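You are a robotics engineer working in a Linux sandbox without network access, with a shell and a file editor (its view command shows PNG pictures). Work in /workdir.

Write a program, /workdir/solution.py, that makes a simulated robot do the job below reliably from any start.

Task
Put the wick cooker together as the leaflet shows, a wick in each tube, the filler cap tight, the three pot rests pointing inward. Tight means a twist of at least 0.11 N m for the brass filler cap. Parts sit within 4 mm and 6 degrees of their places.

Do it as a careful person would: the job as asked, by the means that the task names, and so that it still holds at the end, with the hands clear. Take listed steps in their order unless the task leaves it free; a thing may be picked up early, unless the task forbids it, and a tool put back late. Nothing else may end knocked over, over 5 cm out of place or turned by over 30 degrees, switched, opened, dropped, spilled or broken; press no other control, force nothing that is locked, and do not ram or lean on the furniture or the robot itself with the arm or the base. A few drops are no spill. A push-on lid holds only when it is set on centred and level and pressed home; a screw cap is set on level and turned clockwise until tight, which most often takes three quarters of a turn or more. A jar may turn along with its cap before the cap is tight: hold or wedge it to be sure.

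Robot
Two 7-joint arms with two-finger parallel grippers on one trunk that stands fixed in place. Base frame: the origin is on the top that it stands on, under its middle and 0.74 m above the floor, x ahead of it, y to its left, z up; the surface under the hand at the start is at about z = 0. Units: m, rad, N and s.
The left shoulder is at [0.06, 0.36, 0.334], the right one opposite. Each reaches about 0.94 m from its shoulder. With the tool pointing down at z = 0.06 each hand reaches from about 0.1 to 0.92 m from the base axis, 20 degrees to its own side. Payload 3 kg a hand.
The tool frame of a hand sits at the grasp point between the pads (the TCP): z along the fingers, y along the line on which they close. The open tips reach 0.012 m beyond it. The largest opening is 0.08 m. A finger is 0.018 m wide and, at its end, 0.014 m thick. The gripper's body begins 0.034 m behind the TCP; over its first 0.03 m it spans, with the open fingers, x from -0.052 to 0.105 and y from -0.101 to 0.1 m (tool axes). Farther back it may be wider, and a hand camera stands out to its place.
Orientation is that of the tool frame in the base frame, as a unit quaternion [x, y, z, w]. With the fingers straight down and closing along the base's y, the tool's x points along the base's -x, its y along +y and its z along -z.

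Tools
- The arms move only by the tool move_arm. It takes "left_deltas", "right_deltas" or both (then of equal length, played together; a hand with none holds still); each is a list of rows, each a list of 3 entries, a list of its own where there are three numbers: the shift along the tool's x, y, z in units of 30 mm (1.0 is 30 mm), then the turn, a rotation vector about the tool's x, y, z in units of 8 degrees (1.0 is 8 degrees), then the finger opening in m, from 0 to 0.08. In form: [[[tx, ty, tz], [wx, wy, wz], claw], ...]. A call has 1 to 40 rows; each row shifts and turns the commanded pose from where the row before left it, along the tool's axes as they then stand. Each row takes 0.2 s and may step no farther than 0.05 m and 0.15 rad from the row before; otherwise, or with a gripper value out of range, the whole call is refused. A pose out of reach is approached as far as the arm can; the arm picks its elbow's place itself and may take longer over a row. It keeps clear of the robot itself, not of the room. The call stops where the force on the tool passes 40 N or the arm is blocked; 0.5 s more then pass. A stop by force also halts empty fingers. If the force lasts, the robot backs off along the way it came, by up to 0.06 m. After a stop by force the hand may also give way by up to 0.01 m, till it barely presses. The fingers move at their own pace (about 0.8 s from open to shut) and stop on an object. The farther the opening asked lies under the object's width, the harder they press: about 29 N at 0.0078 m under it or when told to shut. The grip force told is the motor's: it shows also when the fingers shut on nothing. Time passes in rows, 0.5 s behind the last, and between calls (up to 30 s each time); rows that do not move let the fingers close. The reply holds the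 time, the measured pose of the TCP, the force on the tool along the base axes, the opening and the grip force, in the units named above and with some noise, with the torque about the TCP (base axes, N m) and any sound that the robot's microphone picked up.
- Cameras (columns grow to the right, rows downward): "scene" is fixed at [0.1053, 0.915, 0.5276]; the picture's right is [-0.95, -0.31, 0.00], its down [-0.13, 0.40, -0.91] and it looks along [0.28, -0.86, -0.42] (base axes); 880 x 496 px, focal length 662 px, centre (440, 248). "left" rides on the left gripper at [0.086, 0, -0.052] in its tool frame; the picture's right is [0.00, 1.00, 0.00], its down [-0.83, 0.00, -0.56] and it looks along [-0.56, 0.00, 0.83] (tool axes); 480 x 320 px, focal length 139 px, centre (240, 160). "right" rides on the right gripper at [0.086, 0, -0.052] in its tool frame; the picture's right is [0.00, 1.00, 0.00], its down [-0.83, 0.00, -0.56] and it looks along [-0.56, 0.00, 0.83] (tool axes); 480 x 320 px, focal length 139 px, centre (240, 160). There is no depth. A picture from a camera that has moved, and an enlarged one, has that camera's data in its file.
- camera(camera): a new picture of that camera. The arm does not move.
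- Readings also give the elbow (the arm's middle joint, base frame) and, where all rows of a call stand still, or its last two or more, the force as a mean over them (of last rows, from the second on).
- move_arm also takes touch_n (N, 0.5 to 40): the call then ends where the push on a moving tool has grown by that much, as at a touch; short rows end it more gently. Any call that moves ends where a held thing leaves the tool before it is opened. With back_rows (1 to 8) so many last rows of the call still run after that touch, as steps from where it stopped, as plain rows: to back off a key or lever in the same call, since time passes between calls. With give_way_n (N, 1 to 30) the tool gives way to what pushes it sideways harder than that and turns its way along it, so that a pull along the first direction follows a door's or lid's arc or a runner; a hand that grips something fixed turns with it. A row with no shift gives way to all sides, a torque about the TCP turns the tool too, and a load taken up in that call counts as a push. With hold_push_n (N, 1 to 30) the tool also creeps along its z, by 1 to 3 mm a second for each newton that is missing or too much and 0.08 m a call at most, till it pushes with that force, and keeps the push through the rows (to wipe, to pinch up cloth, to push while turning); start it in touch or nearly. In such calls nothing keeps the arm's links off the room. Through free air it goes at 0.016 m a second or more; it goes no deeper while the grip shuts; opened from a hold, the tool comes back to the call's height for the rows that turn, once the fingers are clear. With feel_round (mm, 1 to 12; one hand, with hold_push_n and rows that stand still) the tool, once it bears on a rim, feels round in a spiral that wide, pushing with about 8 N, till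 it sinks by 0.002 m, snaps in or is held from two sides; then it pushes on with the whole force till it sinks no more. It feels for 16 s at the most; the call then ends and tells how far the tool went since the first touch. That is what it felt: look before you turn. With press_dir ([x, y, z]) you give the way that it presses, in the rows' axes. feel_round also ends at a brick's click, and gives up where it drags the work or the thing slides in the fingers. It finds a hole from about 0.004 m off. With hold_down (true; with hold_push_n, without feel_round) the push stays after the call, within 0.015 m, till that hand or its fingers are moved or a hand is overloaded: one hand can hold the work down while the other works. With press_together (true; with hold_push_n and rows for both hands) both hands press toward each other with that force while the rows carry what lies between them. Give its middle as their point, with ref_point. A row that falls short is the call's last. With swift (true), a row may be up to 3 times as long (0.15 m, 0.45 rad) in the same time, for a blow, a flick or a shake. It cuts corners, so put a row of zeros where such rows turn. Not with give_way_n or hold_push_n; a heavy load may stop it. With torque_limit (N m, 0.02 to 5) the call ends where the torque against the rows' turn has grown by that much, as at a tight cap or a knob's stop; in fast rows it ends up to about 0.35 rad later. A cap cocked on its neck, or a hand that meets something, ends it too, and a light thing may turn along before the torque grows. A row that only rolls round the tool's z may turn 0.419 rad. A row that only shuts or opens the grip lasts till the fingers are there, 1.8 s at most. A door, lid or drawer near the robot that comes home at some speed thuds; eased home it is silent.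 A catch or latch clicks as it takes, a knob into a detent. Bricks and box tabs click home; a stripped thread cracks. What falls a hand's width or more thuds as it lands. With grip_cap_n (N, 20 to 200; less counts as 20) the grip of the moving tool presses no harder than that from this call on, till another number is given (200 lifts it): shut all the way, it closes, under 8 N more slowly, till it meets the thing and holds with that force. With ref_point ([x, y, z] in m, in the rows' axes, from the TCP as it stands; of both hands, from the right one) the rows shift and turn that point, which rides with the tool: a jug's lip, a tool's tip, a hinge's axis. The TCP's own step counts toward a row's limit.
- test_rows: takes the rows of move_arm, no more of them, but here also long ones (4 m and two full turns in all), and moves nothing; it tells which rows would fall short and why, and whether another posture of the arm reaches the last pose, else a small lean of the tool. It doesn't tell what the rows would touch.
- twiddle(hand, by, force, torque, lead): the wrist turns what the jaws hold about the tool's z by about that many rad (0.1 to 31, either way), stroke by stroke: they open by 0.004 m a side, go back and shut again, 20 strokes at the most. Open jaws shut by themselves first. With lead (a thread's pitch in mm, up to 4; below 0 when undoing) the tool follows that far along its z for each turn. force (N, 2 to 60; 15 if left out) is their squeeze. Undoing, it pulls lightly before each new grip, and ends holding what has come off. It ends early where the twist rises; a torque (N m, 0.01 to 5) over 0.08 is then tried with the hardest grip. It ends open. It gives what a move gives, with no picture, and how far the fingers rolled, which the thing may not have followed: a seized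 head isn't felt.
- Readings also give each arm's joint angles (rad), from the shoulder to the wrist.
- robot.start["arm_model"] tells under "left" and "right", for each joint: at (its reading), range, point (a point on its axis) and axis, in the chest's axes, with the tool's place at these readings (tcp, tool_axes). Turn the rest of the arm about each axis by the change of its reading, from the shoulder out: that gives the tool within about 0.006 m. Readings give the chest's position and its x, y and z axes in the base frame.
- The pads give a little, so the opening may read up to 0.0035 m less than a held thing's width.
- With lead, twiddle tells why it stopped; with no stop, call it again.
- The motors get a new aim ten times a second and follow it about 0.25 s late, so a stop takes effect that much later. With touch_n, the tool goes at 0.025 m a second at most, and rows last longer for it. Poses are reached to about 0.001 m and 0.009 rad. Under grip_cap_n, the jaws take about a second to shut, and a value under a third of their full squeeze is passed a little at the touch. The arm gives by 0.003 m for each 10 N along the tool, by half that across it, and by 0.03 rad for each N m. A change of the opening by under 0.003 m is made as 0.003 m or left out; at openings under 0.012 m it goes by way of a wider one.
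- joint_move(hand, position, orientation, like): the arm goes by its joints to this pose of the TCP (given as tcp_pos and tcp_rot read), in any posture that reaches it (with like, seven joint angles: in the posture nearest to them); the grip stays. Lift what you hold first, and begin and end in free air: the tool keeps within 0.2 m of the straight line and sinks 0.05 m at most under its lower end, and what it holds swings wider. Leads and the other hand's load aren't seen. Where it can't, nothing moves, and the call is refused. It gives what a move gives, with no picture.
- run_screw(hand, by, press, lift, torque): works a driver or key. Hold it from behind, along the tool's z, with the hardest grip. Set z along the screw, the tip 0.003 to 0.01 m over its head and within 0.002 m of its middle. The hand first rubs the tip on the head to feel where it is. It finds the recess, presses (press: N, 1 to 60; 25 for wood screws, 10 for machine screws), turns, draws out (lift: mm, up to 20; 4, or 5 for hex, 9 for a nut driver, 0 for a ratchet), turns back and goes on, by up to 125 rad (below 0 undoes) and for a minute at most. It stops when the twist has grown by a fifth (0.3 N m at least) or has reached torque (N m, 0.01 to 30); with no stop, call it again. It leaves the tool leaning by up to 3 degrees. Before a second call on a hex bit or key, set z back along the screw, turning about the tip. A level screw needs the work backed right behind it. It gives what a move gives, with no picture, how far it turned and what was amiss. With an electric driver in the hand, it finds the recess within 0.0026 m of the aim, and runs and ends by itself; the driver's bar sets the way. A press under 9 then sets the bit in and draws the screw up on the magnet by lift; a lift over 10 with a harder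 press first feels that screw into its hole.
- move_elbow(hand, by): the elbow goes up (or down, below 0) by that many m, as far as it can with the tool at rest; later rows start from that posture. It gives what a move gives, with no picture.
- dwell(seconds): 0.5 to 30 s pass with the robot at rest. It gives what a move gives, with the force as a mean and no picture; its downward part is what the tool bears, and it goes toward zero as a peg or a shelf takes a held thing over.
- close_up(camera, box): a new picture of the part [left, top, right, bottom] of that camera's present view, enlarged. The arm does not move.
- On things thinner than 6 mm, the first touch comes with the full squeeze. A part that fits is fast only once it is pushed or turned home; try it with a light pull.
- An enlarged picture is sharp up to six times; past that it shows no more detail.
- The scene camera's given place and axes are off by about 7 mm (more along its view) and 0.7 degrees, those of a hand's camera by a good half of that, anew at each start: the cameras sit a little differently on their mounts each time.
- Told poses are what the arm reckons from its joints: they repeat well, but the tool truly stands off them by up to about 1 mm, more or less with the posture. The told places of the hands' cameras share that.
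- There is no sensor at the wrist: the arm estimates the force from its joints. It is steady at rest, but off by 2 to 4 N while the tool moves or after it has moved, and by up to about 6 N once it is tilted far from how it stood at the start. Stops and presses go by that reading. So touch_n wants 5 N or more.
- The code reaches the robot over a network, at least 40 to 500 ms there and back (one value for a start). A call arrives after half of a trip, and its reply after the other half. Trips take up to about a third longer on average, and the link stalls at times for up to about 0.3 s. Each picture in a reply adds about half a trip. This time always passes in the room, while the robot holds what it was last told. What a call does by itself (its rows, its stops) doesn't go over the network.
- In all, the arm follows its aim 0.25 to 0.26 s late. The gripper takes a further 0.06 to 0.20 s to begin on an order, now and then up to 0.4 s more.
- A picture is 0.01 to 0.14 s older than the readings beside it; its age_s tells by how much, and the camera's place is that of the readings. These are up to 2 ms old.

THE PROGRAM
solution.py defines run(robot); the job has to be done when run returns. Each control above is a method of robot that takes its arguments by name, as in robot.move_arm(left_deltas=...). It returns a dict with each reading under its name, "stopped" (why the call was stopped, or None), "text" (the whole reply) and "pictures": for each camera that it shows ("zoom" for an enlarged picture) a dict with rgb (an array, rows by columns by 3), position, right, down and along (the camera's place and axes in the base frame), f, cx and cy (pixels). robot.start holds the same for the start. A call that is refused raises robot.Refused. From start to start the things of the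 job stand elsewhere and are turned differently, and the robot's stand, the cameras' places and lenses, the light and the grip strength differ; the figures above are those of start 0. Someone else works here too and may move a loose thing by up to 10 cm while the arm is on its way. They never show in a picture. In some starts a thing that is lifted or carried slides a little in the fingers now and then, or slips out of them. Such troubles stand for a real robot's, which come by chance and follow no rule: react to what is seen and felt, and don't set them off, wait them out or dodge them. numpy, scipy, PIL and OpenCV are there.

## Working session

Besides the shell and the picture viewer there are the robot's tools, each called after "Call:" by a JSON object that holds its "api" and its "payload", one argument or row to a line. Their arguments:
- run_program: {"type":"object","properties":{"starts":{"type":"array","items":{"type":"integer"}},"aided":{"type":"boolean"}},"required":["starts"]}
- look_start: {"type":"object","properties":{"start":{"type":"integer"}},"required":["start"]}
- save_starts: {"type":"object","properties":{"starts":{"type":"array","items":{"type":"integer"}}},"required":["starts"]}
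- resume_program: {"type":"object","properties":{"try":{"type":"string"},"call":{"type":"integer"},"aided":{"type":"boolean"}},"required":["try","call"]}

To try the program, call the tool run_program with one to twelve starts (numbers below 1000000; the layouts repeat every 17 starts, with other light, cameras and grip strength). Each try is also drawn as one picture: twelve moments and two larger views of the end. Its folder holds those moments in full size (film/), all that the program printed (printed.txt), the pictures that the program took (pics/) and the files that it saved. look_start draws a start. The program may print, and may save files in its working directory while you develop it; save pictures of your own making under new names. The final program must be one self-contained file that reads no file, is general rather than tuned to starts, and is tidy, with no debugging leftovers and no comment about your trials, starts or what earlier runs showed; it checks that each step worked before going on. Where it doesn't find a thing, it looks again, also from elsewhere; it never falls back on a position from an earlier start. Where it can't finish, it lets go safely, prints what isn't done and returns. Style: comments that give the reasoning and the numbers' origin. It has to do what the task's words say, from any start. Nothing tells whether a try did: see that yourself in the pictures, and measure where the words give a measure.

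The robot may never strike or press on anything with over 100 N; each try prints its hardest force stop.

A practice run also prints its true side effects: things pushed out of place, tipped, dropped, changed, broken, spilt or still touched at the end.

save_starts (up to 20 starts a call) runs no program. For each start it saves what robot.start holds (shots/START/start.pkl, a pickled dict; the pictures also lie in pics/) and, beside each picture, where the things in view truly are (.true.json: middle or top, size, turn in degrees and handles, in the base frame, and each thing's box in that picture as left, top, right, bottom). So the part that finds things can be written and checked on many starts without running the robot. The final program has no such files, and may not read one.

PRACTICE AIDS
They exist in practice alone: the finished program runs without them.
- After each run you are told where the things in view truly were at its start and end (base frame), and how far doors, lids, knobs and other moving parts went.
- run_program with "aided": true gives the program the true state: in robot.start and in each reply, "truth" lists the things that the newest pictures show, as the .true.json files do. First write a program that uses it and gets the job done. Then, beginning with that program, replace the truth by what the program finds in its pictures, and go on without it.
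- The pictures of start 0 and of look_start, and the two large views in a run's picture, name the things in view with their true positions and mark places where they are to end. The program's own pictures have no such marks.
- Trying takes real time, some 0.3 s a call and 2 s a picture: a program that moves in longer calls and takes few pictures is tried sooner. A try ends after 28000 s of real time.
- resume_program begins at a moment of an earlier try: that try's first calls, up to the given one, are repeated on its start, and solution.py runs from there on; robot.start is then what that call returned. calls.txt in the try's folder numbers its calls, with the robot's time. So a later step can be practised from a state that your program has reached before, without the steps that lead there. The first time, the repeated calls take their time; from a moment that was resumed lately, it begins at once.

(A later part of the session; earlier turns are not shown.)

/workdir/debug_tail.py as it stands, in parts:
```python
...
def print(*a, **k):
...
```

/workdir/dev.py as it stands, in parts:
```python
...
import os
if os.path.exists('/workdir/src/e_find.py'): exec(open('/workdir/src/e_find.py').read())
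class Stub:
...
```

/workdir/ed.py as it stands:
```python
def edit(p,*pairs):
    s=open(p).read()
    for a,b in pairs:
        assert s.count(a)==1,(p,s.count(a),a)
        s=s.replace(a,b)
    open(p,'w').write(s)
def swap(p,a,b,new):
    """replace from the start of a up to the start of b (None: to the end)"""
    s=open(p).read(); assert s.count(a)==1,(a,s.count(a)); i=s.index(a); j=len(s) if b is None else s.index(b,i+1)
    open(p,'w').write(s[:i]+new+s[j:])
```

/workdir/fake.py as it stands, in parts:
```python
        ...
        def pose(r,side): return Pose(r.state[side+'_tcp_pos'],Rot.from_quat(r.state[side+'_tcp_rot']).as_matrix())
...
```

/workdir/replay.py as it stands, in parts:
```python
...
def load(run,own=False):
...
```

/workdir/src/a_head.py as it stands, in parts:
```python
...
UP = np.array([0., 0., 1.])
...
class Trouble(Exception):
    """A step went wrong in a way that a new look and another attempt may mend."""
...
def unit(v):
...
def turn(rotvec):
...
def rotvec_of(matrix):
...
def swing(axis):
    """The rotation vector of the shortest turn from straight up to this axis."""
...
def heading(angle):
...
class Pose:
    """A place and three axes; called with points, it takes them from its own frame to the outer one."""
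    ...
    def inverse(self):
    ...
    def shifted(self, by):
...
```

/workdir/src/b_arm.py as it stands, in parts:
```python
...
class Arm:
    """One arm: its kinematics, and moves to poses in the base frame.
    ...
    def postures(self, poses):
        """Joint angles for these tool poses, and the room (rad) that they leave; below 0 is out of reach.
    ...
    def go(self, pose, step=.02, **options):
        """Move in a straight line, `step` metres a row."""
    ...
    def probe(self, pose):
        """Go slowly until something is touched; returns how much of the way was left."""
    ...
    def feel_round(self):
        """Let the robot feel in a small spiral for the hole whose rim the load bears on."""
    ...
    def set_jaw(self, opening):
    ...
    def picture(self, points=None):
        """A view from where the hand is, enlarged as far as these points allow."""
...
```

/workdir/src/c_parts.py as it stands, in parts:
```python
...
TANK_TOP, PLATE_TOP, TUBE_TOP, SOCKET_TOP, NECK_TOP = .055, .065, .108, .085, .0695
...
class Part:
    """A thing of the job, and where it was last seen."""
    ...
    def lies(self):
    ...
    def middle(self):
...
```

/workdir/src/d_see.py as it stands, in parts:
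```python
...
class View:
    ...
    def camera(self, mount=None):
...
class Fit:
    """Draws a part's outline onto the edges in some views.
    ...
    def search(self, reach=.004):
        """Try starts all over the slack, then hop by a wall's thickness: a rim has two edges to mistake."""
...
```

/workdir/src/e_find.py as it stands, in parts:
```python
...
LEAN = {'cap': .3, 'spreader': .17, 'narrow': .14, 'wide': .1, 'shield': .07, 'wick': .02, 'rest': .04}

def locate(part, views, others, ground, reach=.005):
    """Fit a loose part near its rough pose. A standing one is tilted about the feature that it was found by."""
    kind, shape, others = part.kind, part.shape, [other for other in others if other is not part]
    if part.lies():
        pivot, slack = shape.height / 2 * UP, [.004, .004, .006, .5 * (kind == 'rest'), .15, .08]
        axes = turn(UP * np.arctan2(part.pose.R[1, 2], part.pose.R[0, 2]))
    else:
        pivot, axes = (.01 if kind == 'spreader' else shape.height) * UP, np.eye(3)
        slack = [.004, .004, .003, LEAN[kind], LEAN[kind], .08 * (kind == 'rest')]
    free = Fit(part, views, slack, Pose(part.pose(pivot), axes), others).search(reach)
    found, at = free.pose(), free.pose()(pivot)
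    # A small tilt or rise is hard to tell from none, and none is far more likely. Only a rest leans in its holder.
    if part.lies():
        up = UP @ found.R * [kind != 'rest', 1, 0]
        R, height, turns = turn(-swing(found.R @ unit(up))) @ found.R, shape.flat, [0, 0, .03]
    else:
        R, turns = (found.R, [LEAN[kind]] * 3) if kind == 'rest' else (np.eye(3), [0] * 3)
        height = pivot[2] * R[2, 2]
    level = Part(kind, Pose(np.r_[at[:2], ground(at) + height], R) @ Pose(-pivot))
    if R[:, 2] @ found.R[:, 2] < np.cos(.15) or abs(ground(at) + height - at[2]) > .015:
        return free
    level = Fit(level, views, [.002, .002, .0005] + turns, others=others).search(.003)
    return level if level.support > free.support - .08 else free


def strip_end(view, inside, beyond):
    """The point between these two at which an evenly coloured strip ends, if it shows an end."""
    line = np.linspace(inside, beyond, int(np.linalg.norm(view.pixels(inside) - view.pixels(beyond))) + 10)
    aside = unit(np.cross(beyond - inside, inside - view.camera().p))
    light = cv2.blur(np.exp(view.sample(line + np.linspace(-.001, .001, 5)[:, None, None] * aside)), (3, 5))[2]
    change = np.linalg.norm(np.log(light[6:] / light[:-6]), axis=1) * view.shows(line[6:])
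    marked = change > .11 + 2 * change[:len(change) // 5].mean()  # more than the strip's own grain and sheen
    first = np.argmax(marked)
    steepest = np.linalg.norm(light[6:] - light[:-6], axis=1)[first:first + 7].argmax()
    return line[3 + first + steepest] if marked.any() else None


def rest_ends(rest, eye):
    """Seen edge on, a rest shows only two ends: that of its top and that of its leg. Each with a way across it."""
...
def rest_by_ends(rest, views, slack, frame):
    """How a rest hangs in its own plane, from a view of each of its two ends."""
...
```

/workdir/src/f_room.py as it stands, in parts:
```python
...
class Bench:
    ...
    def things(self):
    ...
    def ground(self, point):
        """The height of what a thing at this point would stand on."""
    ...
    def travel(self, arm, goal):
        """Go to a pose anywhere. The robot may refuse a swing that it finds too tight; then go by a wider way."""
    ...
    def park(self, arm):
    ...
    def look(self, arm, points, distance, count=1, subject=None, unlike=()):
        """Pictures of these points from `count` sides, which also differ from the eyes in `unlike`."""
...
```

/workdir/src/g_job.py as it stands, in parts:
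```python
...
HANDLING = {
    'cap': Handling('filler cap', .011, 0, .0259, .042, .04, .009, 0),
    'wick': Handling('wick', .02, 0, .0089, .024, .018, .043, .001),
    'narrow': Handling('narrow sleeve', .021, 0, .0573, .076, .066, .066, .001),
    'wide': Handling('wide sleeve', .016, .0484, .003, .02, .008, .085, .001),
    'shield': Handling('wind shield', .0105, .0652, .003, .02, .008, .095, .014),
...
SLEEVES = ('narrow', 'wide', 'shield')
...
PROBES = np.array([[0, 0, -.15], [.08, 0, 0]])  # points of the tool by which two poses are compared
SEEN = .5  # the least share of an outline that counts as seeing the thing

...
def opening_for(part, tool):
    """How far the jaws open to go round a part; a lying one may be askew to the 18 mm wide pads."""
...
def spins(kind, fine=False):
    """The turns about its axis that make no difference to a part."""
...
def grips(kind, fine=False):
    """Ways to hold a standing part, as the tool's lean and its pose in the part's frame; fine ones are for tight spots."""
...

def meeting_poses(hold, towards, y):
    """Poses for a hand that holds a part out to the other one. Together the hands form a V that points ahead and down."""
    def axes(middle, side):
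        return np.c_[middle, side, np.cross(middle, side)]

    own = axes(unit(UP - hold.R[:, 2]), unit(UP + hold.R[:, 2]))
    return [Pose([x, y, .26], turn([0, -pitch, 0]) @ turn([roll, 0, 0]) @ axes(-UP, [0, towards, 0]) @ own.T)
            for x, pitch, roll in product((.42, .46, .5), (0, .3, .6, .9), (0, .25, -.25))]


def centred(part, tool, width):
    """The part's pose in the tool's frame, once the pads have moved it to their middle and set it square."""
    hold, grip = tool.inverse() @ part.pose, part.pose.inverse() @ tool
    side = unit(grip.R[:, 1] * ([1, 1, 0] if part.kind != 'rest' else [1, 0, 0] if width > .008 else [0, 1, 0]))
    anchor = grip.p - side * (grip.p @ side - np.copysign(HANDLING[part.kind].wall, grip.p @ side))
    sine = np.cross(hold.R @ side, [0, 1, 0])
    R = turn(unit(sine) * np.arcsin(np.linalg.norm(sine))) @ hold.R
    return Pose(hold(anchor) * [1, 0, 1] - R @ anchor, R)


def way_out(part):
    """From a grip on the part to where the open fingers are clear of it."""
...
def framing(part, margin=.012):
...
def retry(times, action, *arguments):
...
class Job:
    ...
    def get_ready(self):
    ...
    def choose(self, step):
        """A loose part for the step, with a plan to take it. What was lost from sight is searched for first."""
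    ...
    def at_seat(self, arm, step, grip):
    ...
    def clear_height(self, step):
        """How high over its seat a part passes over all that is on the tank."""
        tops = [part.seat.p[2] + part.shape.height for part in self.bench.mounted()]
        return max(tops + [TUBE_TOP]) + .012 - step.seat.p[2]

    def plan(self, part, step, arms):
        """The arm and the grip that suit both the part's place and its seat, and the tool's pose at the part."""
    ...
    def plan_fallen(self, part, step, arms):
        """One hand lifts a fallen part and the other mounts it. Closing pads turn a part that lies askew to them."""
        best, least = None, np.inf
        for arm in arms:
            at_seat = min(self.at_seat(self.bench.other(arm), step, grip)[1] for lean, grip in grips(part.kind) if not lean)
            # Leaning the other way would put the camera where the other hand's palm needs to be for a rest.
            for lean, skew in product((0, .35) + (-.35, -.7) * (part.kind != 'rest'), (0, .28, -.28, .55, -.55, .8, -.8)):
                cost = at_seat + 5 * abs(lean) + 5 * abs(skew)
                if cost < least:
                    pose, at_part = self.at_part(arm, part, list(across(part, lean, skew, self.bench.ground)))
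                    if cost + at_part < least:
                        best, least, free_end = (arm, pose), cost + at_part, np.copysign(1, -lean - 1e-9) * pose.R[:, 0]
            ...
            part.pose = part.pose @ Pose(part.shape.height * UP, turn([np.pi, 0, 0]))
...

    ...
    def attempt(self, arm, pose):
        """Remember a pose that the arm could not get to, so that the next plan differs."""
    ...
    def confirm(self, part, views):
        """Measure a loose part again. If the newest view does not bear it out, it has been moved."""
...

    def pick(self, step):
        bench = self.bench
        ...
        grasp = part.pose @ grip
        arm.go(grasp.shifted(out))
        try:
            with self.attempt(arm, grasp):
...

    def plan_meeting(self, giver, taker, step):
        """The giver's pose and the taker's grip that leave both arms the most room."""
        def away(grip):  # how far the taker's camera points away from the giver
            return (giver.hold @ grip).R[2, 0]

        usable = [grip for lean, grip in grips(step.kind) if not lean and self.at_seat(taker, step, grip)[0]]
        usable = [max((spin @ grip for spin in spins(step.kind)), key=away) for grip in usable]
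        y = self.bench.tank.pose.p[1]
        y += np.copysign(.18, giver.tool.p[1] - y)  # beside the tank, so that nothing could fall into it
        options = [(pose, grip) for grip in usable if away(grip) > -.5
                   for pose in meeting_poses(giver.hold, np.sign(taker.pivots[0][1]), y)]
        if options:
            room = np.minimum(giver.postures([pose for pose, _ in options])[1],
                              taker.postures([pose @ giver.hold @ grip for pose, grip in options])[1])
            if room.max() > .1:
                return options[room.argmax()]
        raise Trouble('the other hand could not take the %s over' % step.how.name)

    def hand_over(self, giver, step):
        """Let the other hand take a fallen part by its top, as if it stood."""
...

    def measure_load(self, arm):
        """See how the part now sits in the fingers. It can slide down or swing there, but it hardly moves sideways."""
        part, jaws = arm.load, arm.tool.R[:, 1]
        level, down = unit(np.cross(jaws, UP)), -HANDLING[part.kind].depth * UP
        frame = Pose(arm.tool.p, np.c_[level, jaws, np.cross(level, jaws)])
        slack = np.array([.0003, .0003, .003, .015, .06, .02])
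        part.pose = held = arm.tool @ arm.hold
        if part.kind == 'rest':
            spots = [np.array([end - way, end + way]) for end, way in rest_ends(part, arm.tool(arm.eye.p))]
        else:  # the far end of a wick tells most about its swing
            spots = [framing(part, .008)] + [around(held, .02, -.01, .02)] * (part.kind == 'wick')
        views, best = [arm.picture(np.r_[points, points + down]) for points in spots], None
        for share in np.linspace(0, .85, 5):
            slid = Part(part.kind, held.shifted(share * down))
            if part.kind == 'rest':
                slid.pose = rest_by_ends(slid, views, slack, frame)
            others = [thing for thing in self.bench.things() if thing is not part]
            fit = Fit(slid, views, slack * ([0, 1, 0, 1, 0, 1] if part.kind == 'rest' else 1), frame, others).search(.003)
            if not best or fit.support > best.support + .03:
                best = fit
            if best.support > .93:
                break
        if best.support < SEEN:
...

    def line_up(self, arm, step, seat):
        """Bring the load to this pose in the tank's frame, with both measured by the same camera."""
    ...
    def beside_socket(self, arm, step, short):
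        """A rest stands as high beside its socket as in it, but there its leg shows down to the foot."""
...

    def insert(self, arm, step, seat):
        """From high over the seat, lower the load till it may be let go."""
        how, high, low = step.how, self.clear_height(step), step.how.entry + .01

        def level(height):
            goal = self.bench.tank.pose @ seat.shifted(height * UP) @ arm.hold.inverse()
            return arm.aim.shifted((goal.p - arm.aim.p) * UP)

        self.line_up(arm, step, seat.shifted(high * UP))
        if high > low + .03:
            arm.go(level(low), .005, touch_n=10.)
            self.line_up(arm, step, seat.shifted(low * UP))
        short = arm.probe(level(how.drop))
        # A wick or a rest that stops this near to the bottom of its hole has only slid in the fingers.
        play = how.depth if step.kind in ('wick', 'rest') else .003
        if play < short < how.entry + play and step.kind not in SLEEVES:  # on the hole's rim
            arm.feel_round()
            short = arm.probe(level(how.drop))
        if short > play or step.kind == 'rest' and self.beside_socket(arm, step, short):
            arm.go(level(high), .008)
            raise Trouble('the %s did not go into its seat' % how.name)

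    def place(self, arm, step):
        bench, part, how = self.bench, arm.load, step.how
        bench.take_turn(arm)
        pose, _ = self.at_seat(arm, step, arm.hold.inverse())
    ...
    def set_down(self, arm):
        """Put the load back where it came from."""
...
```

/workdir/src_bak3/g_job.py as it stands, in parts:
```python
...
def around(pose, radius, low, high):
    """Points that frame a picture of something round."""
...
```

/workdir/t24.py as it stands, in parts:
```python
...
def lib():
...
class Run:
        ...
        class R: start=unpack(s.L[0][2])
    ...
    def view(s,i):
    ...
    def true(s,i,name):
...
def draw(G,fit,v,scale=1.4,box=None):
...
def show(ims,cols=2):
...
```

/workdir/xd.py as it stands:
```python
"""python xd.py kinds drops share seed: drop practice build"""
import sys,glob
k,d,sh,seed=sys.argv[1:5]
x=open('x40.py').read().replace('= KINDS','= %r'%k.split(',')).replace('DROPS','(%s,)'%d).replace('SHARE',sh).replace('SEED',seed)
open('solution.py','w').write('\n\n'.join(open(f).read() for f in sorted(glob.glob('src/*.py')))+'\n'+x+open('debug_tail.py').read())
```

```bash
cd /workdir && for s in 25 26 27; do grep -E "measure_load rest|STOP|sits_right rest" runs/036_start$s/debug.txt | sed -n '/measure_load rest/,$p' | cut -c1-140; done; python lg2.py 036:25 470 486 | grep -v close_up | cut -c1-170
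```

```text
    fit #394 measure_load rest n2 sup 0.95 d [-0.0 -0.1 0.0] [-0.   0.  -0.2] tilt 0.0 err [0.0 -0.5 0.0] true tilt 0
    fit #400 measure_load rest n2 sup 0.99 d [-0.0 0.0 0.0] [ 0.  0. -0.] tilt 0.0 err [0.6 -0.2 -0.7] true tilt 0
    fit #408 sits_right rest n1 sup 0.86 d [-0.2 0.0 0.5] [-1.3  0.7  0.3] tilt 1.5 err [-0.0 -0.1 -0.9] true tilt 1
    fit #422 measure_load rest n2 sup 0.79 d [-0.0 -0.1 0.0] [-0.  -0.  -0.2] tilt 0.3 err [2.0 -0.5 -0.9] true tilt 1
    fit #428 measure_load rest n2 sup 0.92 d [0.0 0.0 0.0] [ 0.  -0.   0.1] tilt 0.2 err [2.7 0.2 -1.3] true tilt 1
   STOP 432 move_arm stopped in row 5 (right hand): the force on the tool changed by as much as was asked; the commanded pose now lies on th
   STOP 433 move_arm stopped in row 2 (right hand): it sank and bears again, or is held from two sides; the commanded pose is now the measur
    fit #438 sits_right rest n1 sup 0.85 d [0.2 0.0 1.6] [-0.1 -1.6  0.1] tilt 1.6 err [2.5 -0.7 0.1] true tilt 1
    fit #473 measure_load rest n2 sup 0.82 d [-0.0 0.1 -0.0] [-0.1  0.   0.4] tilt 0.1 err [-0.8 2.1 -0.0] true tilt 1
    fit #479 measure_load rest n2 sup 0.96 d [-0.0 -0.0 -0.0] [-0.   0.   0.1] tilt 0.1 err [-0.7 1.9 0.2] true tilt 1
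   STOP 483 move_arm stopped in row 4 (left hand): the force on the tool changed by as much as was asked; the commanded pose now lies on the
   STOP 485 move_arm stopped in row 1 (left hand): the force on the tool changed by as much as was asked; the commanded pose now lies on the
    fit #489 sits_right rest n1 sup 0.76 d [1.2 0.3 1.0] [-0.4  0.9  0.5] tilt 1.0 err [-0.1 0.2 -0.1] true tilt 1
    fit #447 measure_load rest n2 sup 0.95 d [0.0 -0.1 0.0] [-0.  -0.   0.3] tilt 0.1 err [0.0 0.5 -0.2] true tilt 1
    fit #453 measure_load rest n2 sup 0.96 d [0.0 0.1 0.0] [-0.  -0.  -0.1] tilt 0.1 err [-1.0 -0.0 -0.5] true tilt 1
    fit #461 sits_right rest n1 sup 0.77 d [0.1 -0.2 0.4] [-0.8 -1.6 -0.9] tilt 1.8 err [0.4 -0.6 -0.1] true tilt 2
    fit #478 measure_load rest n2 sup 0.91 d [0.0 0.0 0.0] [-0.1 -0.  -0.4] tilt 0.3 err [-0.0 -0.7 0.1] true tilt 1
    fit #484 measure_load rest n2 sup 0.91 d [0.0 0.0 0.0] [-0. -0.  0.] tilt 0.3 err [-0.3 -1.5 0.5] true tilt 1
    fit #492 sits_right rest n1 sup 0.77 d [-0.3 -0.4 1.4] [1.1 0.4 0.6] tilt 1.1 err [-0.6 1.2 1.0] true tilt 2
    fit #509 measure_load rest n2 sup 0.95 d [0.0 0.0 0.0] [-0.1 -0.  -0.1] tilt 0.1 err [-0.5 0.1 -1.0] true tilt 3
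    fit #515 measure_load rest n2 sup 0.98 d [0.0 0.0 0.0] [-0.  -0.  -0.1] tilt 0.1 err [-0.5 -0.2 -1.3] true tilt 3
   STOP 519 move_arm stopped in row 5 (right hand): the force on the tool changed by as much as was asked; the commanded pose now lies on th
   STOP 520 move_arm stopped in row 2 (right hand): it sank and bears again, or is held from two sides; the commanded pose is now the measur
    fit #525 sits_right rest n1 sup 0.81 d [0.3 -0.7 -0.1] [-0.8  0.1 -0.6] tilt 0.8 err [-0.7 -0.6 -0.4] true tilt 1
    fit #383 measure_load rest n2 sup 0.96 d [0.0 0.1 0.0] [ 0.  -0.   0.2] tilt 0.2 err [0.1 0.0 -0.3] true tilt 1
    fit #389 measure_load rest n2 sup 1.00 d [0.0 0.0 0.0] [ 0. -0.  0.] tilt 0.2 err [-0.7 -0.4 0.3] true tilt 1
    fit #397 sits_right rest n1 sup 0.85 d [-0.0 0.2 1.5] [-0.3  0.3 -0.2] tilt 0.4 err [-1.0 -0.3 0.7] true tilt 2
    fit #411 measure_load rest n2 sup 0.99 d [0.0 0.1 0.0] [ 0.  -0.   0.1] tilt 0.2 err [-0.4 0.6 0.3] true tilt 1
    fit #417 measure_load rest n2 sup 1.00 d [0.0 0.0 0.0] [ 0.  -0.   0.1] tilt 0.2 err [-0.3 0.2 0.2] true tilt 1
    fit #425 sits_right rest n1 sup 0.82 d [0.1 -0.1 1.5] [-0.1 -1.2  0.8] tilt 1.3 err [0.5 -0.6 0.4] true tilt 2
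    fit #443 measure_load rest n2 sup 0.87 d [-0.0 0.1 -0.0] [0.  0.  0.6] tilt 0.2 err [-0.4 0.6 -0.1] true tilt 1
    fit #449 measure_load rest n2 sup 0.98 d [-0.0 0.0 -0.0] [ 0.  0. -0.] tilt 0.2 err [0.6 0.1 -0.6] true tilt 1
    fit #457 sits_right rest n1 sup 0.76 d [-0.1 -0.5 0.6] [-0.2  0.1  0.8] tilt 0.2 err [0.2 0.1 -0.1] true tilt 1
470 joint l 0 {} [ 0.4103 -0.0783  0.3313] z [ 0.039 -0.023 -0.999] F [1.5, -2.5, -0.4] w 0.005 
471 joint l 0 {} [0.3209 0.0912 0.3215] z [-0.004  0.005 -1.   ] F [-0.6, -2.1, -2.3] w 0.005 
476 move_ l 1 {} [0.32   0.0911 0.3214] z [-0.005  0.003 -1.   ] F [-0.5, -1.6, -2.1] w 0.005 
477 move_ l 22 {'touch_n': 10.0} [0.32   0.092  0.2217] z [-0.006  0.006 -1.   ] F [0.7, -1.0, -1.7] w 0.005 
482 move_ l 1 {} [0.3203 0.091  0.2215] z [-0.006  0.006 -1.   ] F [0.8, -0.8, -2.0] w 0.005 
483 move_ l 10 {'touch_n': 6.0} [0.3207 0.0911 0.2125] z [-0.004  0.005 -1.   ] F [1.9, -1.2, 0.1] w 0.005 stopped in row 4 (left hand): the force on the tool changed 
484 move_ l 2 {'hold_push_n': 6.0, 'feel_round': 3, 'press_dir': [-0.005755899387361807, -0.0016051699907390336, 0.9999821463663953]} [0.3245 0.0911 0.1819] z [-0.006  0.
485 move_ l 1 {'touch_n': 6.0} [0.3229 0.0905 0.1818] z [-0.008  0.002 -1.   ] F [-0.9, -0.7, 0.5] w 0.005 stopped in row 1 (left hand): the force on the tool changed 
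```

```bash
cd /workdir && cp -r src src_bak6 && python - <<'E'
from ed import edit,swap
swap('src/g_job.py','    def measure_load(','    def line_up(','''    def measure_load(self, arm):
        """See how the part now sits in the fingers. It can slide down or swing there, but it hardly moves sideways."""
        others = [thing for thing in self.bench.things() if thing is not arm.load]
        part, jaws = Part(arm.load.kind, arm.tool @ arm.hold), arm.tool.R[:, 1]
        level = unit(np.cross(jaws, UP))
        frame = Pose(arm.tool.p, np.c_[level, jaws, np.cross(level, jaws)])
        slack = np.array([.0003, .0003, .003, .015, .06, .02])
        if part.kind == 'rest':
            views = [arm.picture(np.array([end - 1.3 * way, end + 1.3 * way]))
                     for end, way in rest_ends(part, arm.tool(arm.eye.p))]
            part.pose = rest_by_ends(part, views, slack, frame)
            slack *= [0, 1, 0, 1, 0, 1]
        else:
            views = [arm.picture(framing(part, .008))]
            if part.kind == 'wick':  # its far end tells most about its swing
                views.append(arm.picture(around(part.pose, .02, -.02, .02)))
        fit = Fit(part, views, slack, frame, others).search(.003)
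        if fit.support < SEEN:
            raise Trouble('the %s cannot be made out in the fingers' % HANDLING[part.kind].name)
        arm.hold = arm.tool.inverse() @ fit.pose()

''')
swap('src/g_job.py','    def insert(','    def place(','''    def insert(self, arm, step, seat):
        """From high over the seat, lower the load till it may be let go."""
        how, high, low = step.how, self.clear_height(step), step.how.entry + SLIDE

        def level(height):
            goal = self.bench.tank.pose @ seat.shifted(height * UP) @ arm.hold.inverse()
            return arm.aim.shifted((goal.p - arm.aim.p) * UP)

        self.line_up(arm, step, seat.shifted(high * UP))
        if high > low + .03 and arm.probe(level(low)) < .003:
            self.line_up(arm, step, seat.shifted(low * UP))
        short = arm.probe(level(how.drop))
        # A wick or a rest that stops this near to the bottom of its hole has only slid in the fingers.
        play = SLIDE if step.kind in ('wick', 'rest') else .003
        if play < short < how.entry + play and step.kind not in SLEEVES:  # on the hole's rim
            arm.feel_round()
            short = arm.probe(level(how.drop))
        if short > play or step.kind == 'rest' and self.beside_socket(arm, step, short):
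            # To the camera a long slide looks like a swing, but the height at which the rim was met tells it.
            early = np.clip(short + how.drop - how.entry, 0, play + .005)
            arm.hold = arm.tool.inverse() @ (arm.tool @ arm.hold).shifted(-early * UP)
            arm.go(level(high), .008)
            raise Trouble('the %s did not go into its seat' % how.name)

''')
edit('src/g_job.py',("return max(tops + [TUBE_TOP]) + .012 - step.seat.p[2]","return max(tops + [TUBE_TOP]) + SLIDE - step.seat.p[2]"),
("SEEN = .5 ","SLIDE = .02  # the farthest that a part can slide down in the fingers and still be held\nSEEN = .5 "))
E
cat > t55.py <<'E'
"""room for a meeting, by the giver's lean"""
from t24 import *
G=lib(); Pose,Part,UP,turn=G['Pose'],G['Part'],G['UP'],G['turn']; r=Run(G,'038:0')
for kind in ('wick',):
  for lean in (.35,0,-.35,-.7):
    for side in ('left','right'):
        g,t=r.arms[side],r.arms['left' if side=='right' else 'right']
        part=Part(kind,Pose([.3,0,.0125],turn([0,np.pi/2,0])))
        tool=next(G['across'](part,lean,0,lambda p:.008))
        if lean<0: part.pose=part.pose@Pose(part.shape.height*UP,turn([np.pi,0,0]))
        hold=tool.inverse()@part.pose
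        grip=[x for l,x in G['grips'](kind) if not l][0]
        grip=max((s@grip for s in G['spins'](kind)),key=lambda x:(hold@x).R[2,0])
        for y in (-.15,.2):
            P=G['meeting_poses'](hold,np.sign(t.pivots[0][1]),y)
            (jg,a),(jt,b)=g.postures(P),t.postures([p@hold@grip for p in P]); i=np.minimum(a,b).argmax()
            print(lean,side,y,i,'%.2f %.2f'%(a[i],b[i]),jg[i],jt[i])
E
python t55.py
```

```text
0.35 left -0.15 25 0.46 0.14 [ 0.78  0.3   0.05  1.99  1.04  0.53 -1.59] [ 0.02  0.    0.    2.48  1.36  1.27 -2.45]
0.35 left 0.2 26 0.18 0.52 [-0.03  0.    0.    2.48  1.32  1.3  -2.45] [ 0.8   0.32  0.05  1.93  0.98  0.53 -1.51]
0.35 right -0.15 25 0.08 0.47 [ 0.1   0.01  0.    2.48  1.42  1.23 -2.44] [ 0.75  0.23  0.03  2.05  1.03  0.56 -1.61]
0.35 right 0.2 2 0.41 0.25 [ 0.96  0.27  0.05  2.05  1.09  0.4  -1.51] [-0.11 -0.21 -0.02  2.71  1.25  1.35 -2.5 ]
0 left -0.15 24 0.31 0.47 [ 0.77  0.3   0.04  2.    1.19  0.54 -1.73] [ 0.2  -0.14 -0.02  2.48  1.03  0.94 -2.08]
0 left 0.2 24 0.48 0.36 [ 0.14 -0.13 -0.01  2.5   1.02  0.96 -2.14] [ 0.8   0.33  0.05  1.94  1.14  0.53 -1.65]
0 right -0.15 24 0.42 0.32 [ 0.27 -0.1  -0.01  2.48  1.08  0.88 -2.09] [ 0.75  0.23  0.03  2.06  1.18  0.57 -1.74]
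0 right 0.2 24 0.36 0.53 [ 0.82  0.4   0.06  1.87  1.14  0.5  -1.63] [ 0.07 -0.16 -0.02  2.49  0.97  1.02 -2.13]
-0.35 left -0.15 25 0.46 0.14 [0.78 0.3  0.05 1.99 1.04 0.53 1.55] [ 0.02  0.    0.    2.48  1.36  1.27 -2.45]
-0.35 left 0.2 26 0.18 0.52 [-0.03  0.    0.    2.48  1.32  1.3   0.69] [ 0.8   0.32  0.05  1.93  0.98  0.53 -1.51]
-0.35 right -0.15 25 0.08 0.47 [0.1  0.01 0.   2.48 1.42 1.23 0.7 ] [ 0.75  0.23  0.03  2.05  1.03  0.56 -1.61]
-0.35 right 0.2 2 0.41 0.25 [0.96 0.27 0.05 2.05 1.09 0.4  1.63] [-0.11 -0.21 -0.02  2.71  1.25  1.35 -2.5 ]
-0.7 left -0.15 25 0.11 0.06 [0.76 0.3  0.04 2.   1.39 0.57 1.23] [-0.04  0.09  0.01  2.47  1.44  1.43 -2.56]
-0.7 left 0.2 26 0.10 0.15 [-0.08  0.08  0.01  2.46  1.4   1.46  0.6 ] [ 0.78  0.32  0.05  1.96  1.35  0.56 -1.85]
-0.7 right -0.15 25 -0.01 0.13 [0.04 0.08 0.01 2.47 1.51 1.39 0.6 ] [ 0.73  0.23  0.03  2.08  1.37  0.6  -1.92]
-0.7 right 0.2 26 0.15 0.16 [0.81 0.4  0.06 1.87 1.35 0.52 1.32] [-0.17  0.11  0.01  2.45  1.34  1.5  -2.56]
```

```bash
cd /workdir && cat > t56.py <<'E'
from t24 import *
G=lib(); Pose,Part,UP,turn,Fit=G['Pose'],G['Part'],G['UP'],G['turn'],G['Fit']; r=Run(G,'038:0'); ims=[]
for i in (413,427,228,296):
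    v=r.view(i); ts=[t for t in r.true(i,'cotton') if t['tilt']>60]; print(i,[(t['centre'],t['yaw'],t['tilt']) for t in ts])
    c=G['Chart']([v],[.31,-.06,0],.07); best=None
    for g in G['lying_guesses']('wick',c,3):
        g.pose=g.pose.shifted((v.camera().p-g.middle())*(.0125-g.middle()[2])/(v.camera().p-g.middle())[2])
        f=G['locate'](g,[v],[],lambda p:.008); print('  ',g.middle()*1000,f.support,Part('wick',f.pose()).middle()*1000,f.pose().R[:,2])
        if not best or f.support>best.support: best=f
    ims.append(draw(G,best,v,1.2))
show(ims)
E
python t56.py
```

```text
413 [([0.329, -0.073, 0.012], -58.0, 90), ([0.298, -0.045, 0.012], -73.0, 90), ([0.357, -0.141, 0.013], 147.0, 90)]
   [325.07 -74.92  12.5 ] 0.91780823 [329.72 -72.68  12.4 ] [0.86 0.52 0.  ]
   [298.97 -44.96  12.5 ] 0.95 [296.93 -43.5    9.85] [0.96 0.13 0.25]
   [340.81 -66.34  12.5 ] 0.81624657 [339.75 -66.07  11.37] [ 0.33  0.63 -0.7 ]
427 [([0.329, -0.073, 0.012], -58.0, 90), ([0.298, -0.045, 0.012], -73.0, 90), ([0.357, -0.141, 0.013], 147.0, 90)]
   [328.  -74.   12.5] 0.88669294 [332.3  -74.19   7.76] [ 0.87  0.48 -0.08]
   [303.93 -44.01  12.5 ] 0.7898399 [303.67 -43.42  11.9 ] [ 0.77  0.01 -0.63]
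   [319.18 -79.51  12.5 ] 0.8482573 [327.88 -73.93  12.47] [ 0.86  0.51 -0.  ]
228 [([0.328, -0.07, 0.013], -73.0, 90), ([0.296, -0.045, 0.013], -71.0, 90), ([0.357, -0.141, 0.013], 147.0, 90)]
   [296.16 -47.37  12.5 ] 0.9589041 [296.65 -45.38  12.32] [ 0.95  0.32 -0.  ]
   [319.01 -73.25  12.5 ] 0.8503001 [318.12 -73.08  13.01] [ 0.87 -0.   -0.5 ]
   [289.29 -48.49  12.5 ] 0.98630136 [296.54 -45.32  12.38] [ 0.95  0.32 -0.  ]
296 [([0.328, -0.07, 0.013], -73.0, 90), ([0.296, -0.046, 0.012], -72.0, 90), ([0.357, -0.141, 0.013], 147.0, 90)]
   [294.  -48.   12.5] 0.9315069 [294.71 -46.52  12.49] [0.95 0.31 0.  ]
   [328.05 -70.03  12.5 ] 0.81411207 [327.23 -70.02  12.44] [ 0.95  0.31 -0.  ]
   [291.58 -49.17  12.5 ] 0.91780823 [294.67 -46.54  12.5 ] [0.95 0.31 0.  ]
```

View /workdir/v/m.png

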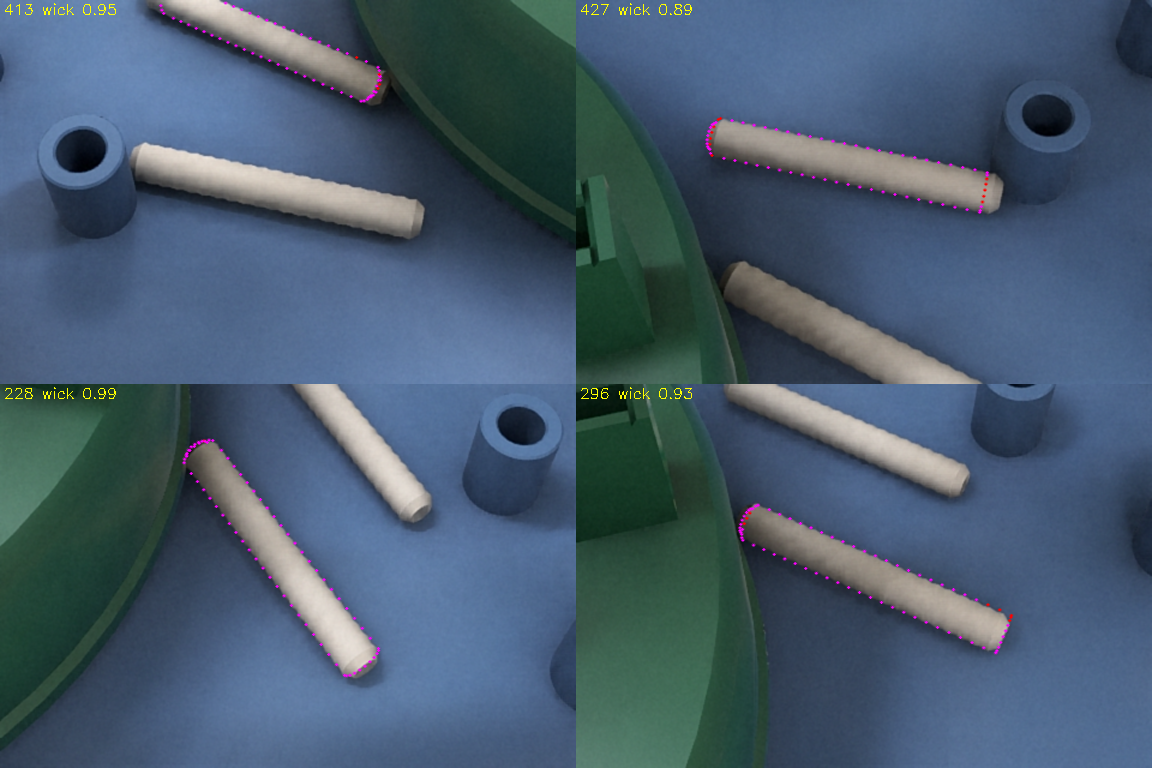

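```bash
cd /workdir && python - <<'E'
from ed import edit,swap
swap('src/e_find.py','def locate(','def strip_end(','''def locate_lying(part, views, others, ground, reach):
    """Fit a fallen part, both as lying flat on the ground and as propped up somehow."""
    shape, rest = part.shape, part.kind == 'rest'
    middle, axes = part.middle(), turn(UP * np.arctan2(part.pose.R[1, 2], part.pose.R[0, 2]))
    free = Fit(part, views, [.004, .004, .006, .5 * rest, .15, .08], Pose(middle, axes), others).search(reach)
    middle[2] = ground(middle) + shape.flat
    if free.pose()(shape.height / 2 * UP)[2] > middle[2] + .015:
        return free
    R = turn(-swing(part.pose.R @ unit(UP @ part.pose.R * [not rest, 1, 0]))) @ part.pose.R
    flat = Part(part.kind, Pose(middle, R) @ Pose(-shape.height / 2 * UP))
    flat = Fit(flat, views, [.004, .004, .0005, 0, 0, .08], others=others).search(reach)
    return flat if flat.support > free.support - .08 else free


def locate(part, views, others, ground, reach=.005):
    """Fit a loose part near its rough pose. A standing one is tilted about the feature that it was found by."""
    kind, others = part.kind, [other for other in others if other is not part]
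    if part.lies():
        return locate_lying(part, views, others, ground, reach)
    pivot = (.01 if kind == 'spreader' else part.shape.height) * UP
    slack = [.004, .004, .003, LEAN[kind], LEAN[kind], .08 * (kind == 'rest')]
    free = Fit(part, views, slack, Pose(part.pose(pivot)), others).search(reach)
    found, at = free.pose(), free.pose()(pivot)
    # A small tilt or rise is hard to tell from none, and none is far more likely. Only a rest leans in its holder.
    R, turns = (found.R, [LEAN[kind]] * 3) if kind == 'rest' else (np.eye(3), [0] * 3)
    height = ground(at) + pivot[2] * R[2, 2]
    if R[:, 2] @ found.R[:, 2] < np.cos(.15) or abs(height - at[2]) > .015:
        return free
    level = Part(kind, Pose(np.r_[at[:2], height], R) @ Pose(-pivot))
    level = Fit(level, views, [.002, .002, .0005] + turns, others=others).search(.003)
    return level if level.support > free.support - .08 else free


''')
swap('src/g_job.py','    def pick(self, step):','        arm.go(grasp.shifted(out))\n        try:','''    def approach(self, arm, part, step, views):
        """Bring the open fingers over the part, adding to the views of it; returns the tool's pose for the grip."""
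        for _ in range(3):
            _, grasp = self.plan(part, step, [arm])
            grip = part.pose.inverse() @ grasp
            arm.set_jaw(opening_for(part, grasp))
            with self.attempt(arm, grasp):
                self.bench.travel(arm, grasp.shifted(way_out(part)))
            views.append(arm.picture(framing(part)))
            self.confirm(part, views)
            if np.linalg.norm(rotvec_of(grasp.R.T @ part.pose.R @ grip.R)) < .15:  # else the plan no longer holds
                return part.pose @ grip
        raise Trouble('the views of the %s do not agree' % step.how.name)

    def pick(self, step):
        part, arm, grasp = self.choose(step)
        count = 2 if part.lies() else 1  # a single view does not tell a lying part's slope
        views = self.bench.look(arm, framing(part), .13 + part.shape.radius, count, part, [grasp(arm.eye.p)])
        if views:
            self.confirm(part, views)
        grasp = self.approach(arm, part, step, views)
        how, out, opening = step.how, way_out(part), arm.jaw
''')
swap('src/g_job.py','def meeting_poses(','def centred(','''def meeting_poses(taker, towards, y):
    """Poses for a hand that holds a part out to the other one, whose tool frame it has at `taker`.

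    Together the hands form a V that points down, or ahead and down.
    """
    def axes(middle, side):
        return np.c_[middle, side, np.cross(middle, side)]

    own = axes(unit(UP + taker.R[:, 2]), unit(UP - taker.R[:, 2]))
    return [Pose([x, y, .26], turn([0, -pitch, 0]) @ turn([roll, 0, 0]) @ axes(-UP, [0, towards, 0]) @ own.T)
            for x, pitch, roll in product((.42, .46, .5), (0, .3, .6), (0, .25, -.25))]


''')
swap('src/g_job.py','    def plan_meeting(','    def hand_over(','''    def plan_meeting(self, giver, taker, step):
        """The giver's pose and the taker's grip that leave both arms the most room."""
        y = self.bench.tank.pose.p[1]
        y += np.copysign(.18, giver.tool.p[1] - y)  # beside the tank, so that nothing could fall into it
        options = []
        for lean, grip in grips(step.kind):
            grip = max((spin @ grip for spin in spins(step.kind)), key=lambda grip: (giver.hold @ grip).R[2, 0])
            held = giver.hold @ grip
            # The taker's camera points away from the giver, and the hands are at least 80 degrees apart.
            if held.R[2, 0] > -.5 and held.R[2, 2] < .17 and self.at_seat(taker, step, grip)[0]:
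                poses = meeting_poses(held, np.sign(taker.pivots[0][1]), y)
                room = np.minimum(giver.postures(poses)[1], taker.postures([pose @ held for pose in poses])[1])
                if room.max() > 0:
                    options.append((min(room.max(), .3) - .3 * abs(lean), poses[room.argmax()], grip))
        if not options:
            raise Trouble('the other hand could not take the %s over' % step.how.name)
        return max(options, key=lambda option: option[0])[1:]

''')
edit('src/g_job.py',("(0, .28, -.28, .55, -.55, .8, -.8)","(0, .28, -.28, .55, -.55)"))
E
cat > x40.py <<'E'
# practice: let go of parts on the way, to have fallen ones to recover; grip some too high, as if they had slid
_KINDS = KINDS
_rng = np.random.default_rng(SEED)
_steps = leaflet_steps
_swing, _drop = Arm.swing_to, {'due': False}
def _swing_to(arm, pose, joints):
    if arm.load and _drop['due']:
        _drop['due'] = False
        j = arm.joints + _rng.uniform(.05, SHARE) * (joints - arm.joints)
        _swing(arm, arm.poses(j[None])[0], j)
        if arm.load.kind != 'rest': arm.go(Pose(arm.aim.p, turn(.4 * heading(_rng.uniform(0, 6.3))) @ arm.aim.R))
        print('DROP', arm.load.kind, arm.tool.p)
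        arm.set_jaw(min(arm.grip + .012, .08)); arm.set_jaw(0)
    _swing(arm, pose, joints)
Arm.swing_to = _swing_to
_loose = Job.loose
Job.loose = lambda s, kind: [p for p in _loose(s, kind) if p.lies()] or _loose(s, kind)
def run(robot):
    job = Job(robot)
    job.get_ready()
    todo, steps = list(_KINDS), []
    for s in job.steps:
        if s.kind in todo: todo.remove(s.kind); steps.append(s)
    for n, step in enumerate(steps):
        _drop['due'] = n in DROPS
        try: retry(4, job.mount, step)
        except Trouble as t:
            print('FAILED', step.kind, t)
            for arm in job.arms:
                if arm.load: job.set_down(arm)
    for arm in job.arms: job.bench.park(arm)
E
cat t45.py; python t45.py 0 | tail -12
```

```text
"""dry runs with fallen parts"""
import sys,fake,numpy as np
def tweak(G,board,parts):
    rng=np.random.default_rng(s); Pose,turn,UP=G['Pose'],G['turn'],G['UP']
    Job=G['Job']; ready=Job.get_ready
    def r2(j):
        ready(j); j.steps=[st for st in j.steps if st.kind!='cap']
    Job.get_ready=r2
    ch=Job.choose
    def c2(j,step):
        L=j.loose(step.kind)
        if step.kind in G['FALLS_AS'] and len(L)==1 and not L[0].lies():
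            p=L[0]; at=board([rng.uniform(-.02,.03),rng.uniform(-.3,-.2),.008+p.shape.flat]) if p.kind!='narrow' else p.pose.p*[1,1,0]+(.008+p.shape.flat)*UP
            p.pose=Pose(at,turn(UP*rng.uniform(0,6.3))@turn([rng.choice([-1,1])*np.pi/2,0,0]))@Pose(-p.shape.height/2*UP)
        return ch(j,step)
    Job.choose=c2
    ho=Job.hand_over
    def h2(j,giver,step):
        giver.robot.w=step.how.width; r=ho(j,giver,step); print('  handover',step.kind,giver.side,giver.joints.round(1),r.joints.round(1),giver.tool.R[:,2].round(2),r.tool.R[:,2].round(2),r.tool.p.round(2)); return r
    Job.hand_over=h2
for s in map(int,sys.argv[1:]): fake.dry(s,tweak=tweak)
  handover wick left [0.7 0.  0.  2.2 1.  0.7 1.5] [ 0.2 -0.1 -0.   2.5  1.   0.9 -2. ] [-0.   -0.68 -0.73] [-0.    0.68 -0.73] [ 0.5  -0.16  0.28]
Trying again: no narrow sleeve was found within reach.
  handover rest right [ 0.2 -0.2 -0.   2.5  1.   1.  -2. ] [ 0.7  0.1  0.   2.2  1.2  0.6 -3.3] [ 0.    0.71 -0.71] [ 0.   -0.71 -0.71] [ 0.5  -0.07  0.29]
The cooker is put together.
0 wi:l0 wi:l12 wi:l0 wi:l12 wi:l0 wi:l70 na:r12 wi:r0 sh:l0 sp:l0 re:r0 re:r0 re:r90 calls 280 pics 140 42s
```

```bash
cd /workdir && python xd.py wick,wick,rest,rest 0,1,2,3 0.5 2
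```

```text
(no output)
```

Call:
{"api": "run_program", "payload": {
  "starts": [0],
  "aided": true
}}

```text
start 0: the program ran to its end; ended at 693 s after 236 calls; force stops 0; side effects: none; picture: runs/039_start0/film.png
truly, at the start (base frame, m): green fuel tank middle [0.362, 0.068, 0.062], turned -90.0 degrees; cotton wick middle [0.252, -0.102, 0.041], turned -90.0 degrees; cotton wick middle [0.252, -0.15, 0.041], turned -90.0 degrees; cotton wick middle [0.252, -0.198, 0.041], turned -90.0 degrees; cotton wick middle [0.302, -0.102, 0.041], turned -90.0 degrees; cotton wick middle [0.302, -0.15, 0.041], turned -90.0 degrees; cotton wick middle [0.302, -0.198, 0.041], turned -90.0 degrees; narrow burner sleeve middle [0.311, 0.404, 0.051], turned -13.0 degrees; wide burner sleeve middle [0.281, 0.271, 0.051], turned 110.0 degrees; wind shield middle [0.432, 0.278, 0.054], turned -90.0 degrees; flame spreader middle [0.257, -0.258, 0.021], turned -87.0 degrees; iron pot rest middle [0.438, -0.097, 0.072], turned 0.0 degrees; iron pot rest middle [0.438, -0.147, 0.072], turned 0.0 degrees; iron pot rest middle [0.439, -0.197, 0.072], turned 0.0 degrees; brass filler cap middle [0.443, -0.26, 0.016], turned 75.0 degrees; leaflet middle [0.627, 0.105, 0.133], turned -90.0 degrees
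truly, at the end (base frame, m): green fuel tank middle [0.362, 0.067, 0.062], turned -90.0 degrees; cotton wick middle [0.3, -0.077, 0.013], turned 36.0 degrees; cotton wick middle [0.252, -0.151, 0.041], turned -90.0 degrees; cotton wick middle [0.252, -0.199, 0.041], turned -90.0 degrees; cotton wick middle [0.329, 0.048, 0.106], turned 135.0 degrees; cotton wick middle [0.302, -0.151, 0.041], turned -90.0 degrees; cotton wick middle [0.302, -0.199, 0.041], turned -90.0 degrees; narrow burner sleeve middle [0.311, 0.403, 0.051], turned -13.0 degrees; wide burner sleeve middle [0.281, 0.27, 0.051], turned 110.0 degrees; wind shield middle [0.432, 0.277, 0.054], turned -90.0 degrees; flame spreader middle [0.257, -0.259, 0.021], turned -87.0 degrees; iron pot rest middle [0.346, -0.078, 0.016], turned 60.0 degrees; iron pot rest middle [0.438, -0.148, 0.072], turned 0.0 degrees; iron pot rest middle [0.438, -0.198, 0.072], turned 0.0 degrees; brass filler cap middle [0.443, -0.261, 0.016], turned 75.0 degrees
#79 Trying again: a part slipped out of the left hand.
#151 Trying again: a part slipped out of the left hand.
#160 Trying again: no wick was found within reach.
#171 Trying again: no wick was found within reach.
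#180 FAILED wick no wick was found within reach
#194 Trying again: a part slipped out of the right hand.
#200 Trying again: no pot rest was found within reach.
#206 Trying again: no pot rest was found within reach.
#212 FAILED rest no pot rest was found within reach
#218 Trying again: no pot rest was found within reach.
#224 Trying again: no pot rest was found within reach.
#230 Trying again: no pot rest was found within reach.
#236 FAILED rest no pot rest was found within reach
#237 calls 237 t 693 cpu 282
```

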